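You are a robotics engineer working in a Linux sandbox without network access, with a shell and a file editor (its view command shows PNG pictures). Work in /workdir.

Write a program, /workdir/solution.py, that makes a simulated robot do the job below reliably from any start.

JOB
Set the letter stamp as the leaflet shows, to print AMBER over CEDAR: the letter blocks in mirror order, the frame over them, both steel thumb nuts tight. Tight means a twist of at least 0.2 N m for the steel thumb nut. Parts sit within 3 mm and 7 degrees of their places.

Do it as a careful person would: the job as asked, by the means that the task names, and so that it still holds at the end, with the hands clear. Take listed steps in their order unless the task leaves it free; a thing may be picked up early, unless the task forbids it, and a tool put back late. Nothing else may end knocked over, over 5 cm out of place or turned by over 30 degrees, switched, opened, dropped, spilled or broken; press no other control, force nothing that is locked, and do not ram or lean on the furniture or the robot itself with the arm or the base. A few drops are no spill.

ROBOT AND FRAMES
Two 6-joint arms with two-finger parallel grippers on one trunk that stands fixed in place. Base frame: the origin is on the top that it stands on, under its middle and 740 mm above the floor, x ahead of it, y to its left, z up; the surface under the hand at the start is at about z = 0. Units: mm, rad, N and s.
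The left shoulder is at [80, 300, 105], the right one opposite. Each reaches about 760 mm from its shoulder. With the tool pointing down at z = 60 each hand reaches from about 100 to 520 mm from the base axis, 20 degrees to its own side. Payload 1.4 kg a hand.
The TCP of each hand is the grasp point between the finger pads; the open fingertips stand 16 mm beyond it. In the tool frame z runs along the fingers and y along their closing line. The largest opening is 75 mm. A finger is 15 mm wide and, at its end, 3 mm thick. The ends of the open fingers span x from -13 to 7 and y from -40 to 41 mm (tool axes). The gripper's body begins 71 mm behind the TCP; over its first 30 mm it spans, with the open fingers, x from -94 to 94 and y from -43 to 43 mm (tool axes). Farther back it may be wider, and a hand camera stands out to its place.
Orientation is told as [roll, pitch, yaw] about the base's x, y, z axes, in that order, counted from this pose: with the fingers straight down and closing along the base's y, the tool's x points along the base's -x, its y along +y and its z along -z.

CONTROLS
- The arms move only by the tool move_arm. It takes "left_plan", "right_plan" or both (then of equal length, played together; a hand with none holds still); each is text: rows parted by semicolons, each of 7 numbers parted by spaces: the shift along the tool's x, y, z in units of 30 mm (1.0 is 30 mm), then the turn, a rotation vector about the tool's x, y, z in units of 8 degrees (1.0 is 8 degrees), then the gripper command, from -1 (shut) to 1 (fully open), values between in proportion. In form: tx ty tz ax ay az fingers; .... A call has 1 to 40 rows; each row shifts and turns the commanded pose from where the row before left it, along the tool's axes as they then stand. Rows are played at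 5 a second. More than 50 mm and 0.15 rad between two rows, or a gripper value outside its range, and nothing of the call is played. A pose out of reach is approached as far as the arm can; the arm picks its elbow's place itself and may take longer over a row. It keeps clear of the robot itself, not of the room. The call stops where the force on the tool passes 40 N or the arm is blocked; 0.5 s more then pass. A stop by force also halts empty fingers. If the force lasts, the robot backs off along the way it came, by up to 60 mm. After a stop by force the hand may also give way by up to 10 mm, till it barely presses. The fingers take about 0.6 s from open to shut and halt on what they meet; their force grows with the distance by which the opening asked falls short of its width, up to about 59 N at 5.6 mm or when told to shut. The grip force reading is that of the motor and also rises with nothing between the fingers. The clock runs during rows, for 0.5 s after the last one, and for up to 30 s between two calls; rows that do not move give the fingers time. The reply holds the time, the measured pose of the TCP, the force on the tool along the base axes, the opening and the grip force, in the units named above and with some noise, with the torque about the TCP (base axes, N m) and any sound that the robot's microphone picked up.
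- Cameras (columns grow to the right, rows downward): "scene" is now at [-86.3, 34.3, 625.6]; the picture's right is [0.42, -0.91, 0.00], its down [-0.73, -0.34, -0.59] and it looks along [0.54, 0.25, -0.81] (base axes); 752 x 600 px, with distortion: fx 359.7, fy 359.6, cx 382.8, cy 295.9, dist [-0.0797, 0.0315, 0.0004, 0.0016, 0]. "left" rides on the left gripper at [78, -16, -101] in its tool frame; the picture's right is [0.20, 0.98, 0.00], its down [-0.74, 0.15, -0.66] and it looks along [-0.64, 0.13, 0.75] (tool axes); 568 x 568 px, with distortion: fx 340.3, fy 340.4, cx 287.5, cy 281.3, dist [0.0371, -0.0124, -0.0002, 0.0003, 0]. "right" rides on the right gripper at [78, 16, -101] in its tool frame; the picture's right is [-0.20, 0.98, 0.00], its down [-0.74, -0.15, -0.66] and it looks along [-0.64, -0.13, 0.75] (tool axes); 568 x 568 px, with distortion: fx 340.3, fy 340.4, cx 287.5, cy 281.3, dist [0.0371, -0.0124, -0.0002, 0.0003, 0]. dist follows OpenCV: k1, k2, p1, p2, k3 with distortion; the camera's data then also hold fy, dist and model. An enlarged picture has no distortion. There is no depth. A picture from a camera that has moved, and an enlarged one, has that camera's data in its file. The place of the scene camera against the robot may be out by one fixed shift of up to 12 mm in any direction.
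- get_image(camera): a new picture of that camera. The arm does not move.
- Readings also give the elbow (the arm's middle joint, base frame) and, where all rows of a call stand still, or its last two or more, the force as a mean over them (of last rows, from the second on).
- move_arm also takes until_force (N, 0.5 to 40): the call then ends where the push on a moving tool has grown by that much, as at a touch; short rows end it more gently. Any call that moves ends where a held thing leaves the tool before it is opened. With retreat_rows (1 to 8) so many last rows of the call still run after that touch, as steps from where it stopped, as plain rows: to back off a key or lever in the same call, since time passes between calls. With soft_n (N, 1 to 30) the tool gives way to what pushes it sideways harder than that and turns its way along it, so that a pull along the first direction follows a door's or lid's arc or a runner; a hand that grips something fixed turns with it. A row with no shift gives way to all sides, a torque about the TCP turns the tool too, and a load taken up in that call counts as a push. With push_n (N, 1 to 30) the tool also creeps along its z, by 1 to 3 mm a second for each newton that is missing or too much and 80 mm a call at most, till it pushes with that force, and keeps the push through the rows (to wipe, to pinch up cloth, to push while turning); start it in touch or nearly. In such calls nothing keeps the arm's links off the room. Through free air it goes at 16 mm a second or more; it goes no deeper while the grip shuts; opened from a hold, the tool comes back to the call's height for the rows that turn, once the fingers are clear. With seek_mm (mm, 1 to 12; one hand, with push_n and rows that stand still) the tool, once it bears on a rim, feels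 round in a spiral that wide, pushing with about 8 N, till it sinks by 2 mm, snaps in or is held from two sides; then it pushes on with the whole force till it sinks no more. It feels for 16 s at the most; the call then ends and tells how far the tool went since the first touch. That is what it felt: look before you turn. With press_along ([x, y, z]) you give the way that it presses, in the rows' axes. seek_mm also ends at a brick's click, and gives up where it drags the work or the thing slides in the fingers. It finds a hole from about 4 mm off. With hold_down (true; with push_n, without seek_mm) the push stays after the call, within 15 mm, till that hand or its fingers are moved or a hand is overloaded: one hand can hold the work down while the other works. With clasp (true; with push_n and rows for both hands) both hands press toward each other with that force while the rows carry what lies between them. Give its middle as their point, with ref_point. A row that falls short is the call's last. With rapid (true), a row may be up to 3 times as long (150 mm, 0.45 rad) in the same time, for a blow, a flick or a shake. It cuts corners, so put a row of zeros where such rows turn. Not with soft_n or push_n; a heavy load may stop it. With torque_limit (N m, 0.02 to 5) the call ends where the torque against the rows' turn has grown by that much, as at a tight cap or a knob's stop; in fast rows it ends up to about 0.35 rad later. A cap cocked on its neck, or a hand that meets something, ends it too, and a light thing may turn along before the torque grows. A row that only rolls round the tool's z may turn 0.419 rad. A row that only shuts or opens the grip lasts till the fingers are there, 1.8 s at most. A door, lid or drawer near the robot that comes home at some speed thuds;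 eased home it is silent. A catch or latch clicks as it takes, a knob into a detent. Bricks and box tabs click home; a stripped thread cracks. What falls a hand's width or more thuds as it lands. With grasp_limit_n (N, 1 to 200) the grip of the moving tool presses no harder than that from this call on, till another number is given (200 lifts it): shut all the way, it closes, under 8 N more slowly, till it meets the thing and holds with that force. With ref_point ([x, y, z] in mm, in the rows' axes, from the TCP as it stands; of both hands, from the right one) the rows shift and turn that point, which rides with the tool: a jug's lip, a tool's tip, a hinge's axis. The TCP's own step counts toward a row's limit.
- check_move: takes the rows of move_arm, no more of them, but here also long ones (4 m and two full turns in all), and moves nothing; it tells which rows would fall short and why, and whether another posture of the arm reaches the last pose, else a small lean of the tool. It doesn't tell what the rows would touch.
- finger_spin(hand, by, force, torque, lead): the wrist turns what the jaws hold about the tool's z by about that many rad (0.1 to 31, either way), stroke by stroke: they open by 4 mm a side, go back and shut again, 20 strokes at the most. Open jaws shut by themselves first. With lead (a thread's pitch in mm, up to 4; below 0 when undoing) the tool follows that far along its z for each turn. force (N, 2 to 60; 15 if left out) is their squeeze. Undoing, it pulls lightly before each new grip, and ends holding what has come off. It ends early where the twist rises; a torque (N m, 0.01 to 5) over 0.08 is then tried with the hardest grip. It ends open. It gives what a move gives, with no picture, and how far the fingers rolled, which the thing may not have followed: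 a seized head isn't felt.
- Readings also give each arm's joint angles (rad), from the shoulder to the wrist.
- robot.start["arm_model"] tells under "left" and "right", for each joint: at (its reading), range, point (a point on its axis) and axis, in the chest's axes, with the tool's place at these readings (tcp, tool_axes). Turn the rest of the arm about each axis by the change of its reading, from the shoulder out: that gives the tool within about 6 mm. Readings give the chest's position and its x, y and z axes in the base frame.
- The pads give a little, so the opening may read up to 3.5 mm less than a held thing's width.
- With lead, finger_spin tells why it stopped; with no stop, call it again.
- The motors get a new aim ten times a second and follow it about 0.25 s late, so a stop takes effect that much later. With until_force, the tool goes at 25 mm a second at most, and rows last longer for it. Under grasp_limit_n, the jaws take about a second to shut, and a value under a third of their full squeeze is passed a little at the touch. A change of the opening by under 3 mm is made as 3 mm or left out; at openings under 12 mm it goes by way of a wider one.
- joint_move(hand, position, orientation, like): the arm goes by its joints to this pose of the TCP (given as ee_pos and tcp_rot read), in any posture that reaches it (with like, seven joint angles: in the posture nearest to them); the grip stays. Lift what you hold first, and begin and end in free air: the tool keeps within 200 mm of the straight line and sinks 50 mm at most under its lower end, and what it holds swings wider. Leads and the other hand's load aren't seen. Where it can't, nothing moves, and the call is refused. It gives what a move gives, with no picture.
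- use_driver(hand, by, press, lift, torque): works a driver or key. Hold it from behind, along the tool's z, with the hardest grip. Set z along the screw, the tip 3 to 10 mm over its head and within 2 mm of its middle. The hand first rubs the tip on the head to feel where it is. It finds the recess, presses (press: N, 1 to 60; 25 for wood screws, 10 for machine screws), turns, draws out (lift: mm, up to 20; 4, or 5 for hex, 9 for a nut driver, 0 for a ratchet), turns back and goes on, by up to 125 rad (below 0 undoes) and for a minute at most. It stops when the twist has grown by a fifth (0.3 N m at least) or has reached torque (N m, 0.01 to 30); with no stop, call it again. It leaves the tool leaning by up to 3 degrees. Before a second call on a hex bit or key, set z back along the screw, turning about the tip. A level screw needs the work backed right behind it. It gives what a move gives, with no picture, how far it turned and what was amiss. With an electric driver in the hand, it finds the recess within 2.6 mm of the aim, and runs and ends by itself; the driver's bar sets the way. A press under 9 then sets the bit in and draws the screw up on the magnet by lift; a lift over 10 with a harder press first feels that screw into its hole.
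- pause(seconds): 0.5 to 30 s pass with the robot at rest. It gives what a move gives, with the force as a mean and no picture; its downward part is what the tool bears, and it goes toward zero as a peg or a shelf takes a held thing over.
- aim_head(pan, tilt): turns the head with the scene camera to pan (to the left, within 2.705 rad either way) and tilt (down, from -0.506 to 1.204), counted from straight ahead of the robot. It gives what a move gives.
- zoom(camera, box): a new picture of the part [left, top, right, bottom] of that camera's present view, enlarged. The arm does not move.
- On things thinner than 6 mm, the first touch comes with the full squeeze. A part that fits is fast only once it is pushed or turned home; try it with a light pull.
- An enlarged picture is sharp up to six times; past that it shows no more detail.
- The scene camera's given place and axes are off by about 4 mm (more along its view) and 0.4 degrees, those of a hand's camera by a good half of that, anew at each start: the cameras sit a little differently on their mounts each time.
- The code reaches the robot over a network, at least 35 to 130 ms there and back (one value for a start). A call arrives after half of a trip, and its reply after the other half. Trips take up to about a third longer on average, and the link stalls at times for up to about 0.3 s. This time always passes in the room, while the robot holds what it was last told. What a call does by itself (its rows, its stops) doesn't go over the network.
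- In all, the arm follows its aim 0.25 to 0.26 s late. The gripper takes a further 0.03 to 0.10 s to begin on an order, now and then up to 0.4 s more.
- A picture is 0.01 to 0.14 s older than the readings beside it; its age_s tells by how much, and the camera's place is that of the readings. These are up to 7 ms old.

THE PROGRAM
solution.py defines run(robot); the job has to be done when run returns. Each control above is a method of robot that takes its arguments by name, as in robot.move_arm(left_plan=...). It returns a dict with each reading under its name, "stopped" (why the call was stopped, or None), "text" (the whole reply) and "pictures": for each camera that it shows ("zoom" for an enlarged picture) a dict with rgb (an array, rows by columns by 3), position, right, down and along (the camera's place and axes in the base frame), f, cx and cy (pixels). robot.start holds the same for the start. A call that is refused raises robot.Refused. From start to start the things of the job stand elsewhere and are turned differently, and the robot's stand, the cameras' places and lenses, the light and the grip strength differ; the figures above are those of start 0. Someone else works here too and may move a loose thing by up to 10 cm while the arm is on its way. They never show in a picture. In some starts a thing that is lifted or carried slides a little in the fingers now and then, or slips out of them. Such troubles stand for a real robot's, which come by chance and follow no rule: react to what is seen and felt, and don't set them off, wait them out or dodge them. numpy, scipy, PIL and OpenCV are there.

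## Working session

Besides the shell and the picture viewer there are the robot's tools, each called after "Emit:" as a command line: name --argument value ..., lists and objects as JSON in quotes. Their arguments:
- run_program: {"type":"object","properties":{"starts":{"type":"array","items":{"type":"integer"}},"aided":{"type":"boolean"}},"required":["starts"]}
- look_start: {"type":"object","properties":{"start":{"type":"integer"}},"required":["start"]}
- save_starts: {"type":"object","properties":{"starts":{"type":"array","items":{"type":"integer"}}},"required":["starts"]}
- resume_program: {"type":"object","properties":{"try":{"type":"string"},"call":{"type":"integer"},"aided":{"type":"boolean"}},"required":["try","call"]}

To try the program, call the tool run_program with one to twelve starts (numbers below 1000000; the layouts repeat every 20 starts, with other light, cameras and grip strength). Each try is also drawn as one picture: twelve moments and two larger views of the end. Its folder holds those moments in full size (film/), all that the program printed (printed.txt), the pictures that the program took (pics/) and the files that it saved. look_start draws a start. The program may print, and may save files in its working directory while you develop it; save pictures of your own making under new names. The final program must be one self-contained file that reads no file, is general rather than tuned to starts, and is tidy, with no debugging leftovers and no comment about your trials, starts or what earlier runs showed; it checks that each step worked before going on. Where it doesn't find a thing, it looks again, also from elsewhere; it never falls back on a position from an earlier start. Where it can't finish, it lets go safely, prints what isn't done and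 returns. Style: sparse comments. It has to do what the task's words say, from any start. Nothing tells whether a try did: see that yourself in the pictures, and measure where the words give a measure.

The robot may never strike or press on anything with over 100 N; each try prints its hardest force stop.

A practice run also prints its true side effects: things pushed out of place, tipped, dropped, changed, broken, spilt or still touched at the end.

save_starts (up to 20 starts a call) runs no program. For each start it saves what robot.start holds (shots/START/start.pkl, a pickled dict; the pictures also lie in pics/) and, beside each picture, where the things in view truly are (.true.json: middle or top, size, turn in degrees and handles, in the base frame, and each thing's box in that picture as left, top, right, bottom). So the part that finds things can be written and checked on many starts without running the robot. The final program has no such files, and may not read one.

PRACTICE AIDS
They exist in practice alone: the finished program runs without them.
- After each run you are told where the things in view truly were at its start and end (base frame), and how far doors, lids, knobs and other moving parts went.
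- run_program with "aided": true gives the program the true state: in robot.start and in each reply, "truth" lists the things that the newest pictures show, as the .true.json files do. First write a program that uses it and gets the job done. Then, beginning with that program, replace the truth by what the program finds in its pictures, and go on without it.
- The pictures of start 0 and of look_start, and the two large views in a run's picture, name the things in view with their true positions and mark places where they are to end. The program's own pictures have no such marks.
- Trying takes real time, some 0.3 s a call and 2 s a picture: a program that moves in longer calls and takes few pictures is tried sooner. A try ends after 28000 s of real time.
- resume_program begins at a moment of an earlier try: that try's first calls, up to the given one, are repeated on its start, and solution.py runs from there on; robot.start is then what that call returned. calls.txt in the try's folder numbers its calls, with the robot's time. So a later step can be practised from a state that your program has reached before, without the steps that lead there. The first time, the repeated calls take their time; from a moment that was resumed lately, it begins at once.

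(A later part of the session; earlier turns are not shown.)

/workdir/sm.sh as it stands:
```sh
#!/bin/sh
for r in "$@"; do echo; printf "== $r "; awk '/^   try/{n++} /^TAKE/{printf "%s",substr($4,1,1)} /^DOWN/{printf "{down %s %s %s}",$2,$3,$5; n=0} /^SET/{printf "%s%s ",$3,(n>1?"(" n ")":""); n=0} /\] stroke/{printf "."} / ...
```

Emit:
run_program --starts '[26,27]'

```text
start 26: the program ran to its end; ended at 1133 s after 562 calls; force stops 0; side effects: none; picture: runs/024_start26/film.png
truly, at the start (base frame, mm): brass letter holder middle [167.0, 106.0, 21.0], turned -126.0 degrees; letter a middle [348.0, 341.0, 19.0], turned -91.0 degrees; letter a middle [347.0, 299.0, 19.0], turned -91.0 degrees; letter b middle [346.0, 257.0, 19.0], turned -91.0 degrees; letter c middle [345.0, 215.0, 19.0], turned -91.0 degrees; letter d middle [344.0, 173.0, 19.0], turned -91.0 degrees; letter e middle [343.0, 131.0, 19.0], turned -91.0 degrees; letter e middle [342.0, 89.0, 19.0], turned -91.0 degrees; letter m middle [302.0, 258.0, 19.0], turned -91.0 degrees; letter r middle [300.0, 174.0, 19.0], turned -91.0 degrees; letter r middle [299.0, 132.0, 19.0], turned -91.0 degrees; locking frame middle [404.0, 274.0, 21.0], turned -91.0 degrees; steel thumb nut middle [401.0, 156.0, 14.0], turned 89.0 degrees; steel thumb nut middle [400.0, 98.0, 14.0], turned 89.0 degrees; letter l middle [303.0, 300.0, 19.0], turned -91.0 degrees; letter k middle [304.0, 342.0, 19.0], turned -91.0 degrees
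truly, at the end (base frame, mm): brass letter holder middle [169.0, 104.0, 21.0], turned -123.0 degrees; letter a middle [163.0, 126.0, 25.0], turned -123.0 degrees; letter a middle [166.0, 68.0, 25.0], turned -123.0 degrees; letter b middle [183.0, 94.0, 25.0], turned -123.0 degrees; letter c middle [138.0, 87.0, 25.0], turned -123.0 degrees; letter d middle [155.0, 113.0, 25.0], turned -123.0 degrees; letter e middle [192.0, 108.0, 25.0], turned -124.0 degrees; letter e middle [146.0, 101.0, 25.0], turned -123.0 degrees; letter m middle [175.0, 82.0, 25.0], turned -124.0 degrees; letter r middle [172.0, 140.0, 25.0], turned -123.0 degrees; letter r middle [200.0, 121.0, 25.0], turned -123.0 degrees; locking frame middle [169.0, 103.0, 24.0], turned -123.0 degrees; steel thumb nut middle [204.0, 157.0, 35.0], turned 69.0 degrees; steel thumb nut middle [134.0, 51.0, 35.0], turned 4.0 degrees; letter k middle [304.0, 342.0, 19.0], turned -91.0 degrees; letter l middle [303.0, 300.0, 19.0], turned -91.0 degrees
Done: the stamp is set and both nuts are tight.
calls 563 pics 215

start 27: the program ran to its end; ended at 538 s after 247 calls; force stops 0; side effects: none; picture: runs/024_start27/film.png
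truly, at the start (base frame, mm): brass letter holder middle [200.0, 49.0, 21.0], turned 5.0 degrees; letter a middle [386.0, 133.0, 19.0], turned -86.0 degrees; letter a middle [389.0, 91.0, 19.0], turned -86.0 degrees; letter b middle [392.0, 49.0, 19.0], turned -86.0 degrees; letter c middle [395.0, 7.0, 19.0], turned -86.0 degrees; letter d middle [398.0, -34.0, 19.0], turned -86.0 degrees; letter e middle [400.0, -76.0, 19.0], turned -86.0 degrees; letter e middle [403.0, -118.0, 19.0], turned -86.0 degrees; letter m middle [348.0, 46.0, 19.0], turned -86.0 degrees; letter r middle [354.0, -38.0, 19.0], turned -86.0 degrees; letter r middle [357.0, -79.0, 19.0], turned -86.0 degrees; locking frame middle [448.0, 71.0, 21.0], turned -86.0 degrees; steel thumb nut middle [456.0, -46.0, 14.0], turned 94.0 degrees; steel thumb nut middle [461.0, -104.0, 14.0], turned 94.0 degrees; mould pipe middle [433.0, -225.0, 50.0], turned -90.0 degrees; mould pipe middle [343.0, -225.0, 50.0], turned -90.0 degrees
truly, at the end (base frame, mm): brass letter holder middle [200.0, 49.0, 21.0], turned 5.0 degrees; letter a middle [230.0, 68.0, 25.0], turned 5.0 degrees; letter a middle [389.0, 91.0, 19.0], turned -86.0 degrees; letter b middle [199.0, 65.0, 25.0], turned 5.0 degrees; letter c middle [233.0, 35.0, 25.0], turned 6.0 degrees; letter d middle [398.0, -34.0, 19.0], turned -86.0 degrees; letter e middle [183.0, 65.0, 25.0], turned 5.0 degrees; letter e middle [218.0, 33.0, 25.0], turned 5.0 degrees; letter m middle [215.0, 67.0, 25.0], turned 6.0 degrees; letter r middle [168.0, 63.0, 25.0], turned 5.0 degrees; letter r middle [357.0, -79.0, 19.0], turned -86.0 degrees; locking frame middle [448.0, 71.0, 21.0], turned -86.0 degrees; steel thumb nut middle [456.0,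 -46.0, 14.0], turned 94.0 degrees; steel thumb nut middle [461.0, -104.0, 14.0], turned 94.0 degrees; cross divider middle [262.0, 390.0, 29.0], turned -90.0 degrees; cross divider middle [228.0, 390.0, 29.0], turned -90.0 degrees
Looking again: the letter D is not where it was
Looking again: the letter D is not where it was
Looking again: the letter D is not where it was
Looking again: the letter D is not where it was
Looking again: the letter D is not where it was
Looking again: the letter D is not where it was
Not done: the letter R is not in its place; the letter A is not in its place; the letter D is not in its place; the fram
calls 248 pics 117
```

```bash
cd /workdir && ./sm.sh 024_start26 024_start27; grep "stroke\|twists\|seat 1[012]" runs/024_start26/dev.txt | sed 's/  */ /g' | cut -c1-130; grep -n "TAKE.* D" -A4 runs/024_start27/dev.txt | head -8 | cut -c1-150
```

```text
== 024_start26 lA lM lB lE lR lR lA lD lE(2) lC lframe lnut .............
     STOP 392 stopped in row 9 (left hand): the torque grew by the amount asked; the commanded pose is now the me
.T lnut(2) .............
     STOP 531 stopped in row 8 (left hand): the torque grew by the amount asked; the commanded pose is now the me
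.T 
   PRINT 562 Done: the stamp is set and both nuts are tight.

== 024_start27 lA lM lB lE lR lC lE l
   PRINT 168 Looking again: the letter D is not where it was
l
   PRINT 183 Looking again: the letter D is not where it was
l
   PRINT 198 Looking again: the letter D is not where it was
l
   PRINT 213 Looking again: the letter D is not where it was
l
   PRINT 228 Looking again: the letter D is not where it was
l
   PRINT 243 Looking again: the letter D is not where it was

   PRINT 247 Not done: the letter R is not in its place; the letter A is not in its place; the letter D is not in

 [274] seat 10 frame True [ 0.49 -0.37 0.97 -0.15 -0.29 -0.07] 0.98 237 
 [293] seat 11 nut True [ 0.24 -0.03 6.97 0.44 0.41 -0. ] 0.84 62 
 [305] stroke 163.54 None 33.45 [1.0, -1.7, 8.8] 0.0 24.3
 [312] stroke 163.54 None 32.95 [0.5, -3.0, 4.7] 0.07 24.8
 [317] stroke 163.54 None 32.59 [1.7, -1.8, 5.4] 0.09 24.2
 [324] stroke 163.54 None 32.12 [-0.9, 0.6, -0.3] 0.06 24.8
 [331] stroke 163.54 None 31.64 [3.8, -1.5, -5.0] 0.07 24.4
 [338] stroke 163.54 None 31.12 [3.2, -1.2, -4.9] -0.01 24.5
 [343] stroke 163.54 None 30.68 [2.9, -2.2, 2.1] 0.03 24.8
 [350] stroke 163.54 None 30.31 [2.6, -3.0, -0.8] 0.02 24.3
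 [357] stroke 163.54 None 29.77 [1.6, -1.2, 0.5] 0.07 24.8
 [364] stroke 163.54 None 29.36 [1.4, -2.1, 0.9] 0.02 24.2
 [371] stroke 163.54 None 28.86 [2.9, -2.6, 0.5] 0.01 24.8
 [378] stroke 163.54 None 28.57 [1.6, -1.9, 1.4] 0.05 24.4
 [385] stroke 163.54 None 28.05 [-0.1, 0.0, 0.8] 0.02 24.5
 [392] stroke 163.54 stopped in row 9 (left hand): the torque 27.5 [-0.3, 0.6, 0.5] -0.1 24.8
 [407] twists [0. 0.22 0.2 0.18 0.12 0.06 0.09 0.12 0.26 0.27 0.4 0.37]
 [434] seat 12 nut True [-0.13 0.14 7.37 -0.38 0.15 0. ] 0.72 62 
 [444] stroke 163.54 None 32.91 [-0.9, -0.6, 4.3] 0.03 24.5
 [451] stroke 163.54 None 32.49 [-0.9, -0.4, 6.5] 0.09 24.8
 [456] stroke 163.54 None 32.15 [-1.1, -1.2, 3.9] 0.06 24.1
 [461] stroke 163.54 None 31.76 [-1.4, -0.1, 1.3] 0.07 24.8
 [468] stroke 163.54 None 31.19 [0.1, -2.0, -3.0] 0.01 24.3
 [475] stroke 163.54 None 30.83 [1.1, -2.3, -3.3] 0.07 24.8
 [482] stroke 163.54 None 30.44 [0.2, -0.2, -2.1] 0.08 24.4
 [489] stroke 163.54 None 30.01 [-0.5, -1.1, -0.7] -0.02 24.5
 [496] stroke 163.54 None 29.5 [1.3, -2.5, 0.4] 0.07 24.8
 [503] stroke 163.54 None 29.06 [-2.4, -2.8, 2.7] 0.05 24.2
 [510] stroke 163.54 None 28.62 [0.7, -2.3, 0.1] 0.06 24.8
 [517] stroke 163.54 None 28.02 [-0.5, -3.6, -1.3] 0.06 24.1
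 [524] stroke 163.54 None 27.7 [-0.7, -3.5, -1.1] 0.03 24.8
 [531] stroke 163.54 stopped in row 8 (left hand): the torque 27.23 [0.5, -0.9, 0.5] -0.04 24.3
 [548] twists [0. 0.19 0.21 0.19 0.16 0.1 0.08 0.1 0.14 0.25 0.27 0.34 0.4 0.43]
 [560] seat 10 frame True [ 0.66 -0.27 -0.4 0.43 0.69 0.04] 0.91 289 
 [560] seat 11 nut True [ 0.07 -0.06 1. -0.12 0.23 -0. ] 0.93 60 
 [560] seat 12 nut True [ 0.06 -0.06 1.12 -0.05 0.37 -0. ] 0.93 60 
181:TAKE 166 D left lean 7
182-  [168] sight left tray (array([ 0.73, -0.73,  0.66, -0.3 , -0.1 , -0.01]), 0.94, 284) 0.1
183-PRINT 168 Looking again: the letter D is not where it was
184-  [176] sight head tray (array([-0.42, -3.47,  0.99, -0.1 , -0.  , -0.04]), 0.97, 211) 0.2
185-  [177] sight head holder (array([-0.55,  0.48,  0.06, -0.03,  0.08,  0.03]), 0.88, 425) 0.4
--
197:TAKE 179 D left lean 7
198-  [181] sight left tray (array([ 2.06, -0.76,  0.48, -0.13, -0.09,  0.02]), 0.97, 323) 0.1
```

View /workdir/runs/024_start26/film.png

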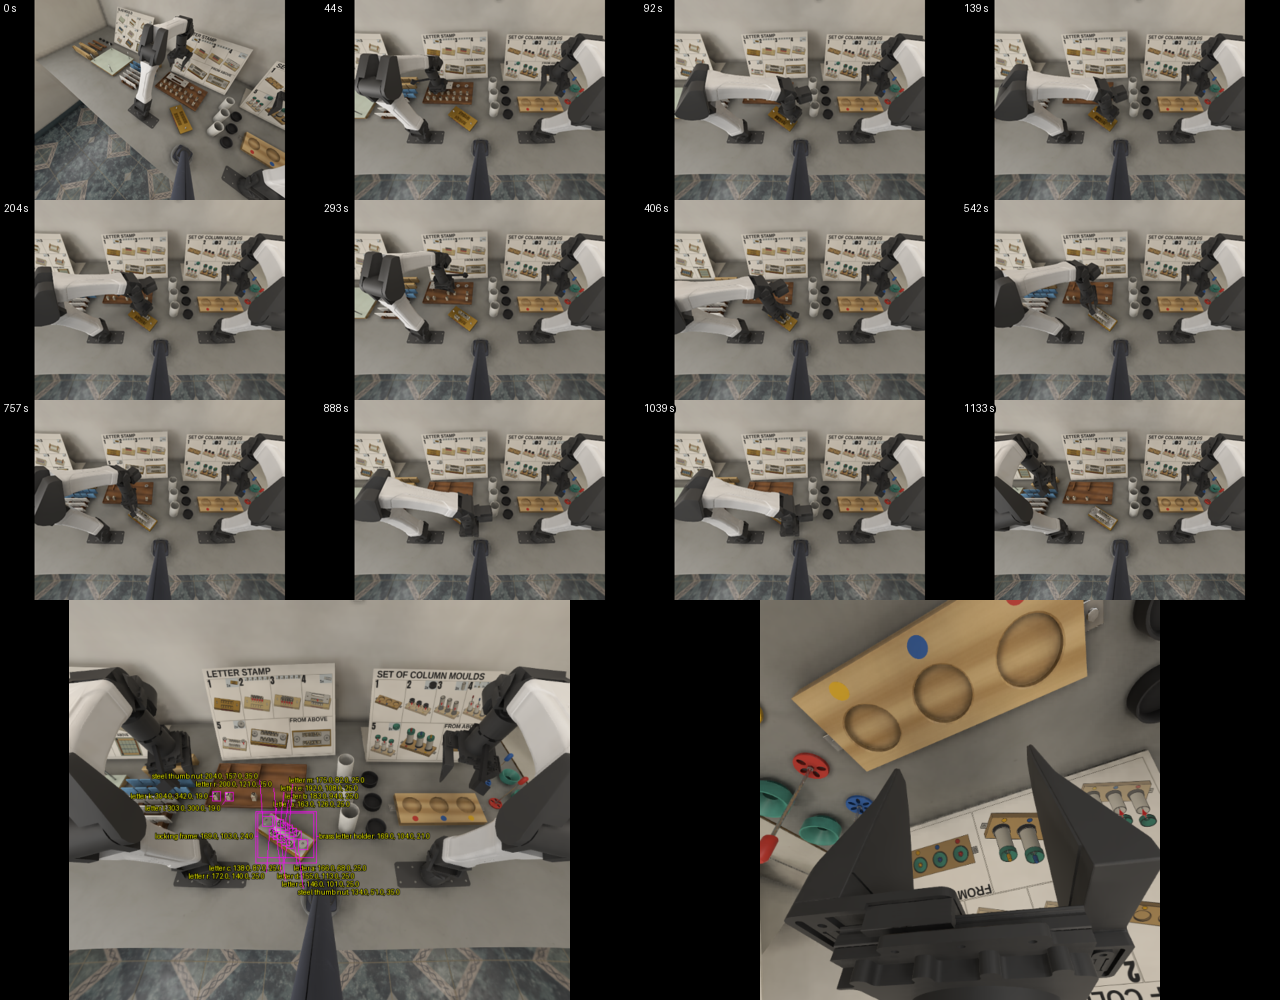

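```bash
cd /workdir && wc -l src/*.py && cat src/e_world.py
```

```text
  139 src/a_geom.py
  314 src/b_vision.py
  182 src/c_parts.py
  256 src/d_hand.py
  365 src/e_world.py
  104 src/f_plan.py
  359 src/g_job.py
 1719 total


# ---------------------------------------------------------------- the things on the table

class Landmark:
    """The tray or the holder: it lies flat, and the parts on it tell the cameras where they are."""

    def __init__(self, belief, name, shape, half, colour):
        self.belief, self.name, self.shape, self.half, self.colour = belief, name, shape, half, colour
        self.block, self.known = belief.add([0, 0, 0]), False

    @property
    def T(self):
        x, y, yaw = self.belief.x[self.block]
        return flat(x, y, 0, yaw)

    def put(self, T, spread=10.):
        self.belief.loosen(self.block, [spread, spread, rad(.3 * spread)], 0.)
        self.belief.x[self.block] = T[0, 3], T[1, 3], yaw_of(T)

    def corners(self, height, margin=0.):
        x, y = np.add(self.half, margin)
        return apply(self.T, box_corners((-x, -y, 0), (x, y, height)))

    def outside(self, point):
        """How far a point lies beyond its outline."""
        return max(abs(apply(inv(self.T), point)[:2]) - self.half)


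def label(name):
    return 'letter ' + name if name in LETTERS else name


class Part:
    """A letter block, the frame or a nut. It goes with its base: a landmark or a hand."""

    def __init__(self, name, T, base, seat=None):
        self.name, self.shape, self.seat = name, SHAPES[name], seat
        self.label = label(name)
        self.base, self.local = base, inv(base.T) @ T
        self.home = self.gripped = None

    @property
    def T(self):
        return self.base.T @ self.local

    def put(self, T, base=None):
        self.base = base or self.base
        self.local = inv(self.base.T) @ T

    def square(self):
        """The pads have centred the part between them and turned it to their faces."""
        R = self.local[:3, :3]
        if self.shape is NUT:
            face = np.cross(R[:, 2], np.cross((0, 1, 0), R[:, 2]))
        else:
            face = R[:, np.argmax(abs(R[1]))]
        self.local = pose(self.local[:3, 3] * (1, 0, 1), turn(np.cross(face, (0, np.sign(face[1]), 0))) @ R)

    def slid(self):
        d = gap(self.local, self.gripped)
        return norm(d[:3]) + 10 * norm(d[3:])


def best_fit(name, view, starts, covariance, others, prior=None):
    """The best fit of one part by itself, from some poses."""
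    scale = view.f[0] / view.local(starts[0][:3, 3])[2]
    reach, spacing = (1.3, 1.6) if name in LETTERS else (3., 2.5)
    return max((fit_edges(SHAPES[name], T, [view], covariance, reach, others, prior, max(5., spacing * scale))
                for T in starts), key=lambda fit: fit.support * min(1., fit.count / 15))


class World:
    def __init__(self, robot):
        self.robot, self.belief = robot, Belief()
        self.head = Head(robot, self.belief)
        self.hands = [Hand(robot, self.belief, side) for side in ('left', 'right')]
        self.tray = Landmark(self.belief, 'tray', TRAY, TRAY_HALF, 'wood')
        self.holder = Landmark(self.belief, 'holder', HOLDER, HOLDER_HALF, 'brass')
        self.parts, self.oriented = [], False
        self.clutter = np.zeros((0, 3))

    def loose(self, name):
        return [p for p in self.parts if p.name == name and p.seat is None]

    def seated(self, seat):
        return next((p for p in self.parts if p.seat == seat), None)

    def held(self):
        return next((p for p in self.parts if p.base in self.hands), None)

    def missing(self):
        return collections.Counter(name for name, _ in SEATS) - collections.Counter(p.name for p in self.parts)

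    def group(self, mark, without=None):
        return Shape.joined([(mark.shape, np.eye(4))]
                            + [(p.shape, p.local) for p in self.parts if p.base is mark and p is not without])

    def around(self, thing, but=None):
        """All that may hide a thing and the parts on it but one."""
        return Shape.joined([(t.shape, t.T) for t in self.parts + [self.holder]
                             if t is but or thing not in (t, getattr(t, 'base', t))])

    # following what is known

    def sight(self, eye, view, mark, without=None):
        """Lays a landmark and its parts on a picture, and learns from that where the camera and the landmark are."""
        shape, L, others = self.group(mark, without), mark.T, self.around(mark, without)
        carry = np.eye(6)
        carry[:3, 3:] = np.cross(np.eye(3), L[:3, 3] - eye.T[:3, 3]).T
        C = np.zeros((6, len(self.belief.x)))
        C[:, eye.block] = -carry @ eye.basis()
        C[[0, 1, 5], mark.block] = np.eye(3)

        def covariance():
            return C @ self.belief.P @ C.T + doubt([.1] * 3 + [rad(.05)] * 3)

        def search():
            lean = 1.5 * max(spread[3:5])
            for tilt in ((0, 0), (lean, 0), (-lean, 0), (0, lean), (0, -lean))[:5 if lean > rad(1.5) else 1]:
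                found = search_edges(shape, nudged(L, np.r_[0, 0, 0, tilt, 0]), view, 12 + 3 * max(spread[:2]),
                                     steps(2 * spread[5], rad(3)),
                                     steps(1.5 * spread[2], view.local(L[:3, 3])[2] / 25), others, mark.colour)
                yield from (U for _, U in found)

        def fitted(U, S):
            fit = fit_edges(shape, U, [view], S, 4.5, others, L)
            for _ in range(4 if fit.support < .9 else 0):
                again = fit_edges(shape, fit.T, [view], S, 6, others, L)
                if again.support < fit.support + .01:
                    break
                fit = again
            return fit

        spread = np.sqrt(np.diag(covariance()))
        eye.place(view)
        fit = fitted(L, covariance()) if max(spread[:3]) < 2.5 else None
        if not fit or fit.support < .76 or fit.count < 25:
            bar = max(.7, fit.support + .08) if fit else .7
            for U in search():
                other = fitted(U, covariance() + doubt((3, 3, 0, 0, 0, .02)))
                if other.count > 25 and other.support > bar and shape.match(view, other.T, mark.colour, others) > .62:
                    fit, bar = other, other.support
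                if bar > .85:
                    break
        if not fit or fit.support < .64 or fit.count < 25:
            return None
        moved = gap(fit.T, L)
        if moved @ np.linalg.solve(covariance(), moved) > 40:
            self.belief.loosen(mark.block, abs(moved[[0, 1, 5]]) + (.5, .5, .003))
        self.belief.learn(C, covariance(), moved, fit.information)
        eye.place(view)
        return fit

    def in_hand(self, part, view, standing=False):
        """Measures how a held part sits between the fingers. It may have slid along the pads, or been pushed
        aside by them where it still stands."""
        name, tool, others = part.name, part.base.T, self.around(part)
        step = 1.5 if name in LETTERS else 3.
        if standing:
            covariance = doubt((1, 1, .15, .003, .003, 1e-4 if name == 'nut' else .01), part.T)
            fit = best_fit(name, view, [shifted(part.T, x * tool[:3, 0]) for x in steps(3, step)], covariance, others)
        else:
            fit = best_fit(name, view, [part.T], doubt((.4, .15, .4, .004, .012, .004), tool), others)
        if fit.support < .82 and not standing:
            pads = pose((0, 0, TIP - 5))
            starts = [tool @ pads @ pose((x, 0, z), turn((0, angle, 0))) @ inv(pads) @ part.local for x, z, angle in
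                      itertools.product(steps(7, step), (0,) if name in LETTERS else steps(4, 4), steps(.2, .1))]
            other = best_fit(name, view, starts, doubt((1.5, .2, 1.5, .004, .04, .004), tool), others)
            for _ in range(3):
                other = best_fit(name, view, [other.T], doubt((3, .2, 3, .004, .1, .004), tool), others, part.T)
            if other.support > fit.support + .1:
                fit = other
        if fit.support < .55:
            raise Trouble('the %s is not seen in the hand' % part.label)
        part.put(fit.T)
        return fit

    def check_seat(self, seat, view):
        """Looks whether its part sits in a seat of the holder, and notes what it finds."""
        name, T = SEATS[seat][0], self.holder.T @ SEATS[seat][1]
        self.parts = [p for p in self.parts if p.seat != seat]
        shape, others = SHAPES[name], self.around(None)
        if name == 'nut':
            starts = [shifted(T, z * UP) for z in (0, 2.5, 5, 7)]
            fit = best_fit(name, view, starts, doubt((.2, .2, 2, .01, .01, 1e-4)), others)
            rise = gap(fit.T, T)[2]
            good, T = -1.5 < rise < 9, shifted(T, rise * UP)
        else:
            fit = best_fit(name, view, [T], doubt((.4, .4, 1, .01, .01, .02 if name in LETTERS else .005), T), others)
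            good = abs(apply(fit.T, shape.edges) - apply(T, shape.edges)).max() < 2
            good = good and (name == 'frame' or shape.likeness(view, fit.T) > .5)
        if good and fit.support > .7 and fit.count > 12:
            self.parts.append(Part(name, T, self.holder, seat))
        return fit

    # finding things

    def rests(self, name, T, eye):
        """The poses in which a part looks as at T and has something under it."""
        ray = eye - apply(T, (0, 0, SHAPES[name].top))
        on_holder, on_tray = (RIM - POCKET_DEPTH, RIM, RIM + FRAME_TOP, 33., 39.), (TRAY_FLOOR,)
        raised = (RAILS, TRAY_FLOOR + GLYPH_TOP) if name == 'frame' else ()
        for z in (0., *on_holder, *on_tray, *raised):
            U = shifted(T, ray * (z - T[2, 3]) / ray[2])
            holder, tray = (mark.outside(U[:3, 3]) for mark in (self.holder, self.tray))
            if z in (on_holder if holder < 0 else on_tray + raised if tray < 0 else (0., *raised)):
                yield U

    def identify(self, guesses, view, part=None):
        """The name and pose that fit best among some guesses for one part, if any fits well."""
        best, others = (0., None), self.around(part)
        for rank, (name, T) in enumerate(guesses):
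            covariance = doubt((2, 2, .05, 1e-4, 1e-4, 1e-4 if name == 'nut' else .1))
            level = flat(*T[:3, 3], yaw_of(T))
            fit = best_fit(name, view, list(self.rests(name, level, view.T[:3, 3])) or [level], covariance, others)
            fit = best_fit(name, view, [fit.T], covariance, others)
            for _ in range(3 if name == 'frame' and fit.support < .85 else 0):
                aslant = best_fit(name, view, [T, fit.T], doubt((3, 3, 4, .08, .05, .04), T), others)
                fit = aslant if aslant.support > fit.support + .05 else fit
            likeness = SHAPES[name].likeness(view, fit.T) if name in LETTERS else 1.
            if fit.support > .74 and fit.count > (50 if name == 'frame' else 20) and likeness > .55:
                best = max(best, (likeness + fit.support / 2, (name, fit.T)), key=lambda b: b[0])
            elif fit.support < .55 and name in LETTERS and rank == 0:
                break
        return best[1]

    def gather(self, view, middle, half):
        """Adds the loose parts that a picture shows within half mm of a place."""
        def at(z):
            return np.r_[middle[:2], z]

        places = []
        if 'frame' in self.missing():
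            places.append([('frame', T) for T in outline_guesses(FRAME, view, at(22), half, steps(1.57, .05), 3)])
        if 'nut' in self.missing():
            places += [[('nut', T)] for T in outline_guesses(NUT, view, at(20), half, (0,), 6)]
        for guesses in places + letter_guesses(view, at(30), half):
            found = None if self.taken(*guesses[0], 5) else self.identify(guesses, view)
            if found and not self.taken(*found, 9):
                nearest = min((self.tray, self.holder), key=lambda mark: mark.outside(found[1][:3, 3]))
                self.parts.append(Part(*found, nearest))

    def taken(self, name, T, within):
        return any(norm(gap(p.T, T)[:2]) < within and (p.name == 'frame') == (name == 'frame') for p in self.parts)

    def find(self, part, view):
        """Measures a loose part anew from close by, and reads it again if it is a letter."""
        places = [[(part.name, part.T)]]
        if part.name in LETTERS:
            places = letter_guesses(view, apply(part.T, (0, 0, GLYPH_TOP)), 6, 2.)[:2] + places
        for guesses in places:
            found = self.identify(guesses, view, part)
            if found and found[0] == part.name:
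                return part.put(found[1])
            if found:
                break
        raise Trouble('the %s is not where it was' % part.label)

    def patch(self, view, mark):
        """The likeliest pose of a landmark, by its colour alone."""
        cell, half, level = 4., mark.half, mark.shape.top / 2
        X, Y = np.meshgrid(np.arange(-40, 680, cell), np.arange(-520, 520, cell))
        uv = view.project(np.stack([X, Y, X * 0 + level], -1))
        seen = np.where(view.shows(uv), view.sample(view.colour(mark.colour), uv), -1).astype(np.float32)
        reach = np.arange(-(half[0] + 50) // cell, (half[0] + 50) // cell + 1) * cell
        A, B = np.meshgrid(reach, reach)
        best = (-1., None)
        for yaw in np.radians(np.arange(-180, 0, 3)):
            out = np.maximum(abs(A * math.cos(yaw) + B * math.sin(yaw)) - half[0],
                             abs(B * math.cos(yaw) - A * math.sin(yaw)) - half[1])
            inside, edge, outside = out < 0, (out < 0) & (out > -14), (out > 4) & (out < 18)
            kernel = inside / inside.sum() + edge / edge.sum() - outside / outside.sum()
            score = cv2.filter2D(seen, -1, kernel, anchor=(int(np.argmin(abs(reach))),) * 2, borderType=cv2.BORDER_REPLICATE)
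            i = np.unravel_index(score.argmax(), score.shape)
            best = max(best, (score[i], flat(X[i], Y[i], 0, yaw)), key=lambda b: b[0])
        return best[1]

    def locate(self, mark, wide):
        """Finds a landmark with the scene camera, near where it was or else anywhere; gives an enlarged picture."""
        before, anywhere = mark.T, self.patch(wide, mark)
        if mark.known and abs(gap(anywhere, before)[5]) > math.pi / 2:
            anywhere = anywhere @ flat(0, 0, 0, math.pi)
        for T, spread in ((before, 5), (anywhere, 10), (before, 35)) if mark.known else ((anywhere, 10), (anywhere, 30)):
            mark.put(T, spread)
            view = self.head.zoom(mark.corners(30), 2.5 * spread)
            if self.sight(self.head, view, mark):
                self.oriented &= mark is self.tray or norm(gap(mark.T, before)[:2]) < 5
                mark.known = True
                return view
        mark.put(before)
        raise Trouble('the %s is not in sight' % mark.name)

    def orient(self, view):
        """Turns the holder's axes so that its red strip is in front, if the picture shows a long side well."""
        T = self.holder.T
        eye = apply(inv(T), view.T[:3, 3])
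        side = math.copysign(1, eye[1])
        P = np.array([(x, side * 36.1, z) for x in np.linspace(-25, 25, 11) for z in (11.5, 13, 14.5)])
        P = P[HOLDER.visible(P, view, T, Shape.joined([(p.shape, p.T) for p in self.parts + [self.tray]]))]
        facing = (abs(eye[1]) - 36) / norm(eye)
        if len(P) > 12 and facing > .1:
            uv = view.project(apply(T, P))
            red, brass = ((view.sample(view.colour(name), uv) > 0).mean() for name in ('red', 'brass'))
            self.oriented = red > .5 or (brass > .8 and facing > .25)
            if self.oriented and (side > 0) == (red > .5):
                self.belief.x[self.holder.block.start + 2] += math.pi

    def check_seats(self, view):
        for seat in range(len(SEATS)):
            self.check_seat(seat, view)

    def tiles(self):
        """Places to look at: the tray and the holder first, then the table round them."""
        first = list(apply(self.tray.T, [(-80, 0, 20), (80, 0, 20)])) + [apply(self.holder.T, (0, 0, 20))]
        rest = [np.array([x, y, 20.]) for x in range(130, 600, 150) for y in range(-375, 400, 150)]
        return first + sorted(rest, key=lambda p: min(self.tray.outside(p), self.holder.outside(p)))

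    def survey(self, pan, tilt):
        """Finds everything anew with the scene camera."""
        wide = self.head.aim(pan, tilt)
        self.parts = [p for p in self.parts if p.seat is not None or p is self.held()]
        self.locate(self.tray, wide)
        view = self.locate(self.holder, wide)
        if not self.oriented:
            self.orient(view)
        self.check_seats(view)
        for i, middle in enumerate(self.tiles()):
            if (self.missing() or i < 2) and wide.shows(wide.project(middle), 30):
                self.gather(self.head.zoom(middle[None], 120), middle, 95)
        self.map_clutter(self.head.place(wide))

    def map_clutter(self, view):
        """Takes every outline outside the job's things for the top of something tall."""
        for mark in (self.tray, self.holder):
            view.cover(mark.corners(45, 4), 3)
        for part in self.parts:
            view.cover(apply(part.T, part.shape.edges.reshape(-1, 3)), 6)
        tone = cv2.GaussianBlur(view.tone, (0, 0), .8)
        steep = np.hypot(*(np.linalg.norm(cv2.Sobel(tone, cv2.CV_32F, *o, scale=1 / 8), axis=2) for o in ((1, 0), (0, 1))))
        v, u = np.nonzero((steep > .06) & (view.free > 0))
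        P = np.unique(np.rint(view.on_level(np.c_[u, v], TALL) / 8), axis=0) * 8
        local = apply(inv(self.tray.T), P)
        self.clutter = P[(local[:, 1] < 0) | (abs(local[:, 0]) > 165)]

    def clearance(self, T):
        """Roughly how far the gripper's bulk stays from the table's things, the leaflet and the robot."""
        P = apply(T, GRIPPER)
        local = apply(inv(self.tray.T), P)
        room = [P[:, 2] - 48, 100 + .2 * local[:, 2] - local[:, 1]]
        for x, y, r in ((-15, 0, 40), *((*h.chain.point[0, :2], 60) for h in self.hands)):
            room.append(np.hypot(P[:, 0] - x, P[:, 1] - y) - r)
        near = self.clutter[np.linalg.norm(self.clutter[:, :2] - T[:2, 3], axis=1) < 170]
        if len(near):
            apart = np.linalg.norm(P[:, None, :2] - near[:, :2], axis=2).min(1)
            room.append(np.maximum(apart - 8, P[:, 2] - TALL) + 8)
        return float(np.min(room))


TALL = 105.
FINGER = np.concatenate([np.linspace((x0, y0, TIP), (x1, y1, -14), 8) for x0, x1 in ((-5.7, -26.5), (.8, -9), (7.3, 7.9))
                         for y0, y1 in ((0, 0), (2.5, 6.8))])
GRIPPER = np.array([(x, s * y, z) for s in (-1, 1) for x, y, z in
                    ((-100, 0, -52), (-100, 48, -58), (-45, 48, -58), (12, 48, -58), (-60, 25, -45), (55, 30, -85),
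                     (96, 38, -80), (96, 0, -80), (100, 38, -125), (-90, 45, -160), (5, 45, -160))], float)
```

```bash
cd /workdir && cat src/g_job.py
```

```text
# ---------------------------------------------------------------- the job

class Job:
    def __init__(self, robot):
        self.robot, self.world = robot, World(robot)
        self.planner = Planner(self.world)
        self.holder, self.tray = self.world.holder, self.world.tray
        self.hand, self.tight = None, set()

    # getting about and looking

    def park(self, hand):
        outward = math.copysign(1, hand.chain.point[0, 1])
        hand.check(hand.run(hand.way(hand.reachable(hand.unpolar(outward * rad(15), 200, 165, 0, -.1, 0)), 165)))

    def use(self, hand):
        if self.hand not in (None, hand):
            self.park(self.hand)
        fresh, self.hand = self.hand is not hand, hand
        return fresh

    def look(self, mark, lens='wide', without=None):
        view = self.hand.picture(lens)
        if not self.world.sight(self.hand, view, mark, without):
            raise Trouble('the %s is not where it was' % mark.name)
        return view

    def look_around(self, mark, enough):
        """Looks at a landmark from several sides with the hands' cameras, till enough() is known."""
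        world, options = self.world, []
        for hand, side, along in itertools.product(world.hands, (-1, 1), (0, -.6, .6)):
            T = mark.T @ hand_down(along * mark.half[0], side * (mark.half[1] + 9), 95, side * (along - math.pi / 2))
            options.append((self.planner.strain(hand, T, 0) + abs(along), len(options), hand, T))
        for cost, _, hand, T in sorted(options)[:6]:
            if enough() or cost == math.inf:
                break
            self.use(hand)
            hand.check(hand.run(hand.way(hand.command(T), 150), rest=2))
            view = self.look(mark)
            if not world.oriented:
                world.orient(view)
            if world.missing():
                world.gather(view, view.on_level((view.w / 2, view.h / 3), 20)[0], 80)

    # carrying

    def arrive(self, hand, T, mark, opening):
        """Brings the empty hand over T; a hand that is new here first looks from higher up."""
        if self.use(hand):
            high = hand.reachable(shifted(hand.command(T), (100 - T[2, 3]) * UP))
            hand.check(hand.run(hand.way(high, 165) + hand.wind_up(high, high, 0), rest=2))
            self.look(mark)
        hand.opening = opening
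        hand.come_to(hand.command(T), 7, CLEAR + 22)

    def settle(self, goal, rise, tolerance):
        """Corrects the hand's pose till it is at goal(), which takes a fresh look each time."""
        hand = self.hand
        for attempt in range(5):
            miss = gap(goal(), hand.T)
            if norm(miss[:2]) < tolerance and abs(miss[5]) < rad(tolerance) and norm(miss[3:5]) < rad(1.5) or attempt == 4:
                return miss
            hand.come_to(nudged(hand.aim, miss * (.65 if attempt and norm(miss[:2]) < 1.5 else 1)), rise)

    def take(self, hand, part, grip):
        rise, mark = 19., part.base
        self.arrive(hand, shifted(part.T @ grip.T, rise * UP), mark, grip.opening)

        def goal():
            self.world.find(part, self.look(mark, without=part))
            return shifted(part.T @ grip.T, rise * UP)

        miss = self.settle(goal, 6, 1.5)
        hand.slide((0, 0, miss[2] - rise), rest=1)
        if not hand.grip(grip.width):
            raise Trouble('the %s was not gripped' % part.label)
        view = self.look(mark, without=part)
        part.home = mark, part.local
        part.put(part.T, hand)
        part.square()
        part.gripped = part.local
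        self.world.in_hand(part, view if part.name == 'frame' else hand.picture('close'), standing=True)
        part.gripped = part.local

    def lift_over(self, part, T):
        """Carries the held part to the pose T, clear of what stands on the way."""
        hand = self.hand
        hand.slide(10 * UP, 4)
        hand.come_to(hand.command(T @ inv(part.local)), 6, CLEAR + 4 + norm(part.local[:3, 3]))

    def set_down(self, part, mark, stop):
        """Stands the held part at a stop, which is given in the axes of a landmark."""
        hand = self.hand

        def goal(height):
            return shifted(mark.T @ stop, height * UP) @ inv(part.local)

        hand.come_to(hand.command(goal(10)), 3, 0 if norm(gap(goal(0), hand.T)[:2]) < 15 else CLEAR + 30)
        view = self.look(mark)
        self.world.in_hand(part, view if part.name == 'frame' else hand.picture('close'))
        hand.come_to(nudged(hand.aim, gap(goal(3), hand.T)), 2)
        self.look(mark)
        hand.slide((0, 0, gap(goal(-.5), hand.T)[2]), 2, rest=1)
        part.put(flat(*part.T[:2, 3], stop[2, 3], yaw_of(part.T)), mark)
        hand.set_opening(min(75, hand.width + 10), 4)
        hand.slide(22 * UP)

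    def fetch(self, name, places, grips, any_grips):
        """Takes a part in a grip that suits one of some places on the holder; gives that part and place."""
        for _ in range(4):
            goals = [self.holder.T @ place for place in places]
            legs = [(self.planner.route(p, goals, grips, any_grips, self.hand), p) for p in self.world.loose(name)]
            leg, part = min(legs, key=lambda c: c[0].cost, default=(Leg(), None))
            if not leg.hand:
                break
            mark, goal = part.base, inv(self.holder.T if leg.last else part.base.T) @ leg.goal
            self.take(leg.hand, part, leg.grip)
            if leg.last:
                return part, goal
            self.set_down(part, mark, goal)
        raise Trouble('no %s can be brought to the holder' % label(name))

    # assembling

    def insert(self, part, entry, sink, tolerance, play):
        """Lowers the held part from the pose entry, where it first meets the holder, till it is seen to be in.
        Gives False if it doesn't go in or has slid by more than play in the fingers."""
        hand, lens = self.hand, 'wide' if part.name == 'frame' else 'close'
        rise, aside = 20 if part.name in LETTERS else 12, np.zeros(3)

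        def goal(height):
            view = hand.picture(lens)
            if not self.world.sight(hand, view, self.holder):
                raise Trouble('the holder is not where it was')
            self.world.in_hand(part, view)
            return shifted(self.holder.T @ entry, aside + height * UP) @ inv(part.local)

        self.lift_over(part, shifted(self.holder.T @ entry, 23 * UP))
        self.look(self.holder)
        hand.come_to(nudged(hand.aim, gap(goal(4), hand.T)), rise, 0)
        for offset in (0, 0, .9, -.9, 1.7, -1.7):
            aside = offset * hand.T[:3, 0] * (1, 1, 0)
            miss = self.settle(lambda: goal(3), rise, tolerance)
            if part.slid() > play:
                break
            hover = hand.aim
            hand.slide((0, 0, miss[2] - 3 - sink), 1.5, rest=1)
            after = gap(goal(0), hand.T)
            if 1.5 < after[2] < 3.5:
                hand.slide(-2.5 * UP, 1.5, rest=1)
                after = gap(goal(0), hand.T)
            self.report(miss, after)
            if after[2] > 3.2:
                return True
            hand.come_to(nudged(hover, after * (1, 1, 0, 0, 0, 0) + miss * (0, 0, 1, 1, 1, 1)), rise, 0)
        return False

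    def report(self, *a):
        pass

    def mount(self, name, entries, grips, any_grips, sink, tolerance, play):
        """Brings a part to one of the entries of its seat and sets it in by about sink mm."""
        for _ in range(3):
            part, entry = self.fetch(name, entries, grips, any_grips)
            if self.insert(part, entry, sink, tolerance, play):
                return part
            self.set_down(part, *part.home)
        raise Trouble('the %s does not go into its place' % label(name))

    def leave(self, part, seat, opening):
        """Lets go of a part over its seat and checks that it sits there."""
        self.hand.set_opening(opening, 4)
        part.base, part.local, part.seat = self.holder, SEATS[seat][1], seat
        self.hand.slide(24 * UP, 5, rest=2)
        self.world.check_seat(seat, self.look(self.holder, 'wide' if part.name == 'frame' else 'close', part))
        if not self.world.seated(seat):
            raise Trouble('the %s does not sit in its place' % part.label)

    def set_row(self, row):
        """Fills five pockets from one end, so that the fingers have a neighbour on one side only."""
        def cost(side):
            name, pocket = SEATS[row[2]]
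            return min([self.planner.route(part, [self.holder.T @ pocket], letter_grips((0, 180), (side,)), letter_grips(),
                                           self.hand).cost for part in self.world.loose(name)], default=0)

        seated = self.world.seated
        side = -1 if seated(row[0]) else 1 if seated(row[-1]) else min((-1, 1), key=cost)
        for seat in row[::-side]:
            if not seated(seat):
                name, pocket = SEATS[seat]
                grips = letter_grips((0, 180), [s for s in (-1, 1) if seat + s in row and seated(seat + s)])
                part = self.mount(name, [shifted(pocket, POCKET_DEPTH * UP)], grips, letter_grips(), 6, .6, 3.5)
                self.leave(part, seat, 21)

    def set_frame(self, seat):
        T = self.world.loose('frame')[0].T
        floor = RIM if self.holder.outside(T[:3, 3]) < 5 else TRAY_FLOOR if self.tray.outside(T[:3, 3]) < 30 else 0
        grips = frame_grips(T[2, 3] - floor)
        part = self.mount('frame', [flat(0, 0, STUD_TOP, yaw) for yaw in (0, math.pi)], grips, grips, 8, .7, 30)
        tips = apply(self.hand.T, box_corners((-5.7, -30, TIP), (7.3, 30, TIP)))[:, 2].min()
        self.hand.slide((0, 0, RIM + 1.5 - min(tips, part.T[2, 3])), 1.5, rest=1)
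        self.leave(part, seat, 70)

    def set_nut(self, seat):
        entries = [flat(SEATS[seat][1][0, 3], 0, STUD_TOP, yaw) for yaw in np.radians(np.arange(0, 360, 30))]
        self.leave(self.mount('nut', entries, NUT_GRIPS, NUT_GRIPS, NUT_LEAD, .7, 6), seat, 34)

    def tighten(self, nut):
        """Runs a nut down stroke by stroke, then turns it slowly till the wrist feels it tight."""
        hand, first, last = self.planner.stroke(nut.T, self.hand)
        if not hand or first - last < .9:
            raise Trouble('no hand has room to turn the nut')
        grip, first = Grip(25.4, NUT_BOSS + 1.5, 0, 0, 0), first - .2

        def at(yaw, rise=0.):
            return shifted(flat(*nut.T[:3, 3], yaw), rise * UP) @ grip.T

        def arc(start, end, step=.14):
            return [hand.command(at(a)) for a in np.linspace(start, end, math.ceil(abs(end - start) / step) + 2)[1:]]

        def look(rise=0.):
            view = self.look(self.holder, 'close', nut)
            fit = best_fit('nut', view, [nut.T], doubt((.1, .1, 1, .005, .005, 1e-4)), self.world.around(nut))
            if fit.support < .5:
                raise Trouble('the nut is not on its stud')
            nut.local = shifted(nut.local, gap(fit.T, nut.T)[2] * UP)
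            return at(first, rise)

        def regrip():
            hand.set_opening(34)
            yaw = first + wrap(hand_yaw(hand.T) - first + 2) - 2
            hand.check(hand.run(arc(yaw, first + .2) + arc(first + .2, first), rest=1))
            for _ in range(3):
                miss = gap(look(), hand.T)
                if norm(miss[:2]) < 2.2 and abs(miss[2]) < 2:
                    break
                hand.check(hand.run(hand.line(nudged(hand.aim, miss), 2), rest=1))
            if not hand.grip(grip.width):
                raise Trouble('the nut was not gripped')

        self.arrive(hand, at(first, 18), self.holder, 34)
        miss = self.settle(lambda: look(18), 6, 1.5)
        hand.slide((0, 0, miss[2] - 18))
        free, turned = [.05], 0.
        while turned < 75:
            regrip()
            stopped = hand.run(arc(first, last), rest=1, torque_limit=.25)
            twist = hand.reply[hand.side + '_torque'][2]
            turned += first - last
            self.report('stroke', deg(first - last), stopped, nut.T[2, 3], hand.reply[hand.side + '_wrist_force'], twist, hand.width)
            if not stopped and twist < np.median(free) + .15:
                free.append(twist)
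            elif nut.T[2, 3] < RIM + FRAME_TOP + 2:
                regrip()
                twists = [0.]
                for M in arc(first, first - .7, .05):
                    hand.check(hand.run([M], rest=2))
                    twists.append(hand.reply[hand.side + '_torque'][2] - np.median(free))
                    if min(twists[-2:]) > .36:
                        break
                self.report('twists', np.array(twists))
                if np.minimum(twists[1:], twists[:-1]).max() > .26:
                    hand.set_opening(34, 4)
                    hand.slide(24 * UP, 5)
                    return self.tight.add(nut.seat)
        raise Trouble('the nut does not get tight')

    # the whole

    def back_off(self):
        """Takes the working hand out of the way, with what it still holds."""
        hand, part = self.hand, self.world.held()
        if hand:
            hand.run([], rest=2)
            if part and hand.width < 7:
                self.world.parts.remove(part)
            if not self.world.held():
                hand.set_opening(min(75, hand.width + 7), 4)
            hand.slide(max(0., 80 - hand.T[2, 3]) * UP, 5)
            self.park(hand)
            self.hand = hand if self.world.held() else None

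    def take_stock(self, attempt):
        """Gets the hands clear and empty, and finds where everything is."""
        world = self.world
        self.back_off()
        for hand in world.hands:
            if not hand.lenses:
                self.park(hand)
                hand.find_fingers()
        world.survey(*((0, 1), (.3, .95), (-.3, .95))[attempt % 3])
        if world.held():
            self.set_down(world.held(), *world.held().home)
        self.look_around(self.holder, lambda: world.oriented)
        for mark in (self.tray, self.holder):
            self.look_around(mark, lambda: not world.missing())
        if not world.oriented:
            raise Trouble("the holder's red strip is not in sight")
        self.tight = {seat for seat in self.tight if world.seated(seat)}

    def undone(self):
        return ['the %s is not in its place' % label(name) if not self.world.seated(seat) else 'a nut is not tight'
                for seat, (name, _) in enumerate(SEATS)
                if not self.world.seated(seat) or (name == 'nut' and seat not in self.tight)]

    def next_stage(self):
        """Does the letters, or else the frame and the nuts; what is done is checked before more is put over it."""
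        seated = self.world.seated
        if not all(seated(seat) for seat in range(10)):
            if seated(10):
                raise Trouble('a letter is not seen under the frame')
            for row in (range(5), range(5, 10)):
                self.set_row(row)
            return
        if not seated(10):
            if not self.world.loose('frame'):
                raise Trouble('the frame is not in sight')
            self.set_frame(10)
        for seat in (11, 12):
            if not seated(seat):
                self.set_nut(seat)
            if seat not in self.tight:
                self.tighten(seated(seat))

    def let_go(self):
        """Lowers what is still held till it touches, and opens the hand."""
        hand, part = self.hand, self.world.held()
        if part:
            mark, stop = part.home
            T = mark.T @ stop @ inv(part.local)
            hand.come_to(hand.command(shifted(T, 25 * UP)), 3, CLEAR + 30)
            hand.run(hand.line(hand.command(T), 2), until_force=8)
            self.world.parts.remove(part)
        self.back_off()

    def run(self):
        stuck, left = 0, len(SEATS) + 1
        for _ in range(20):
            try:
                self.take_stock(stuck)
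                if not self.undone():
                    return print('Done: the stamp is set and both nuts are tight.')
                self.next_stage()
            except (Trouble, self.robot.Refused) as trouble:
                print('Looking again:', trouble)
            stuck, left = (0 if len(self.undone()) < left else stuck + 1), min(left, len(self.undone()))
            if stuck > 4:
                break
        try:
            self.let_go()
        except (Trouble, self.robot.Refused) as trouble:
            print('While letting go:', trouble)
        print('Not done:', '; '.join(self.undone()) or 'the last check')


def run(robot):
    Job(robot).run()
```

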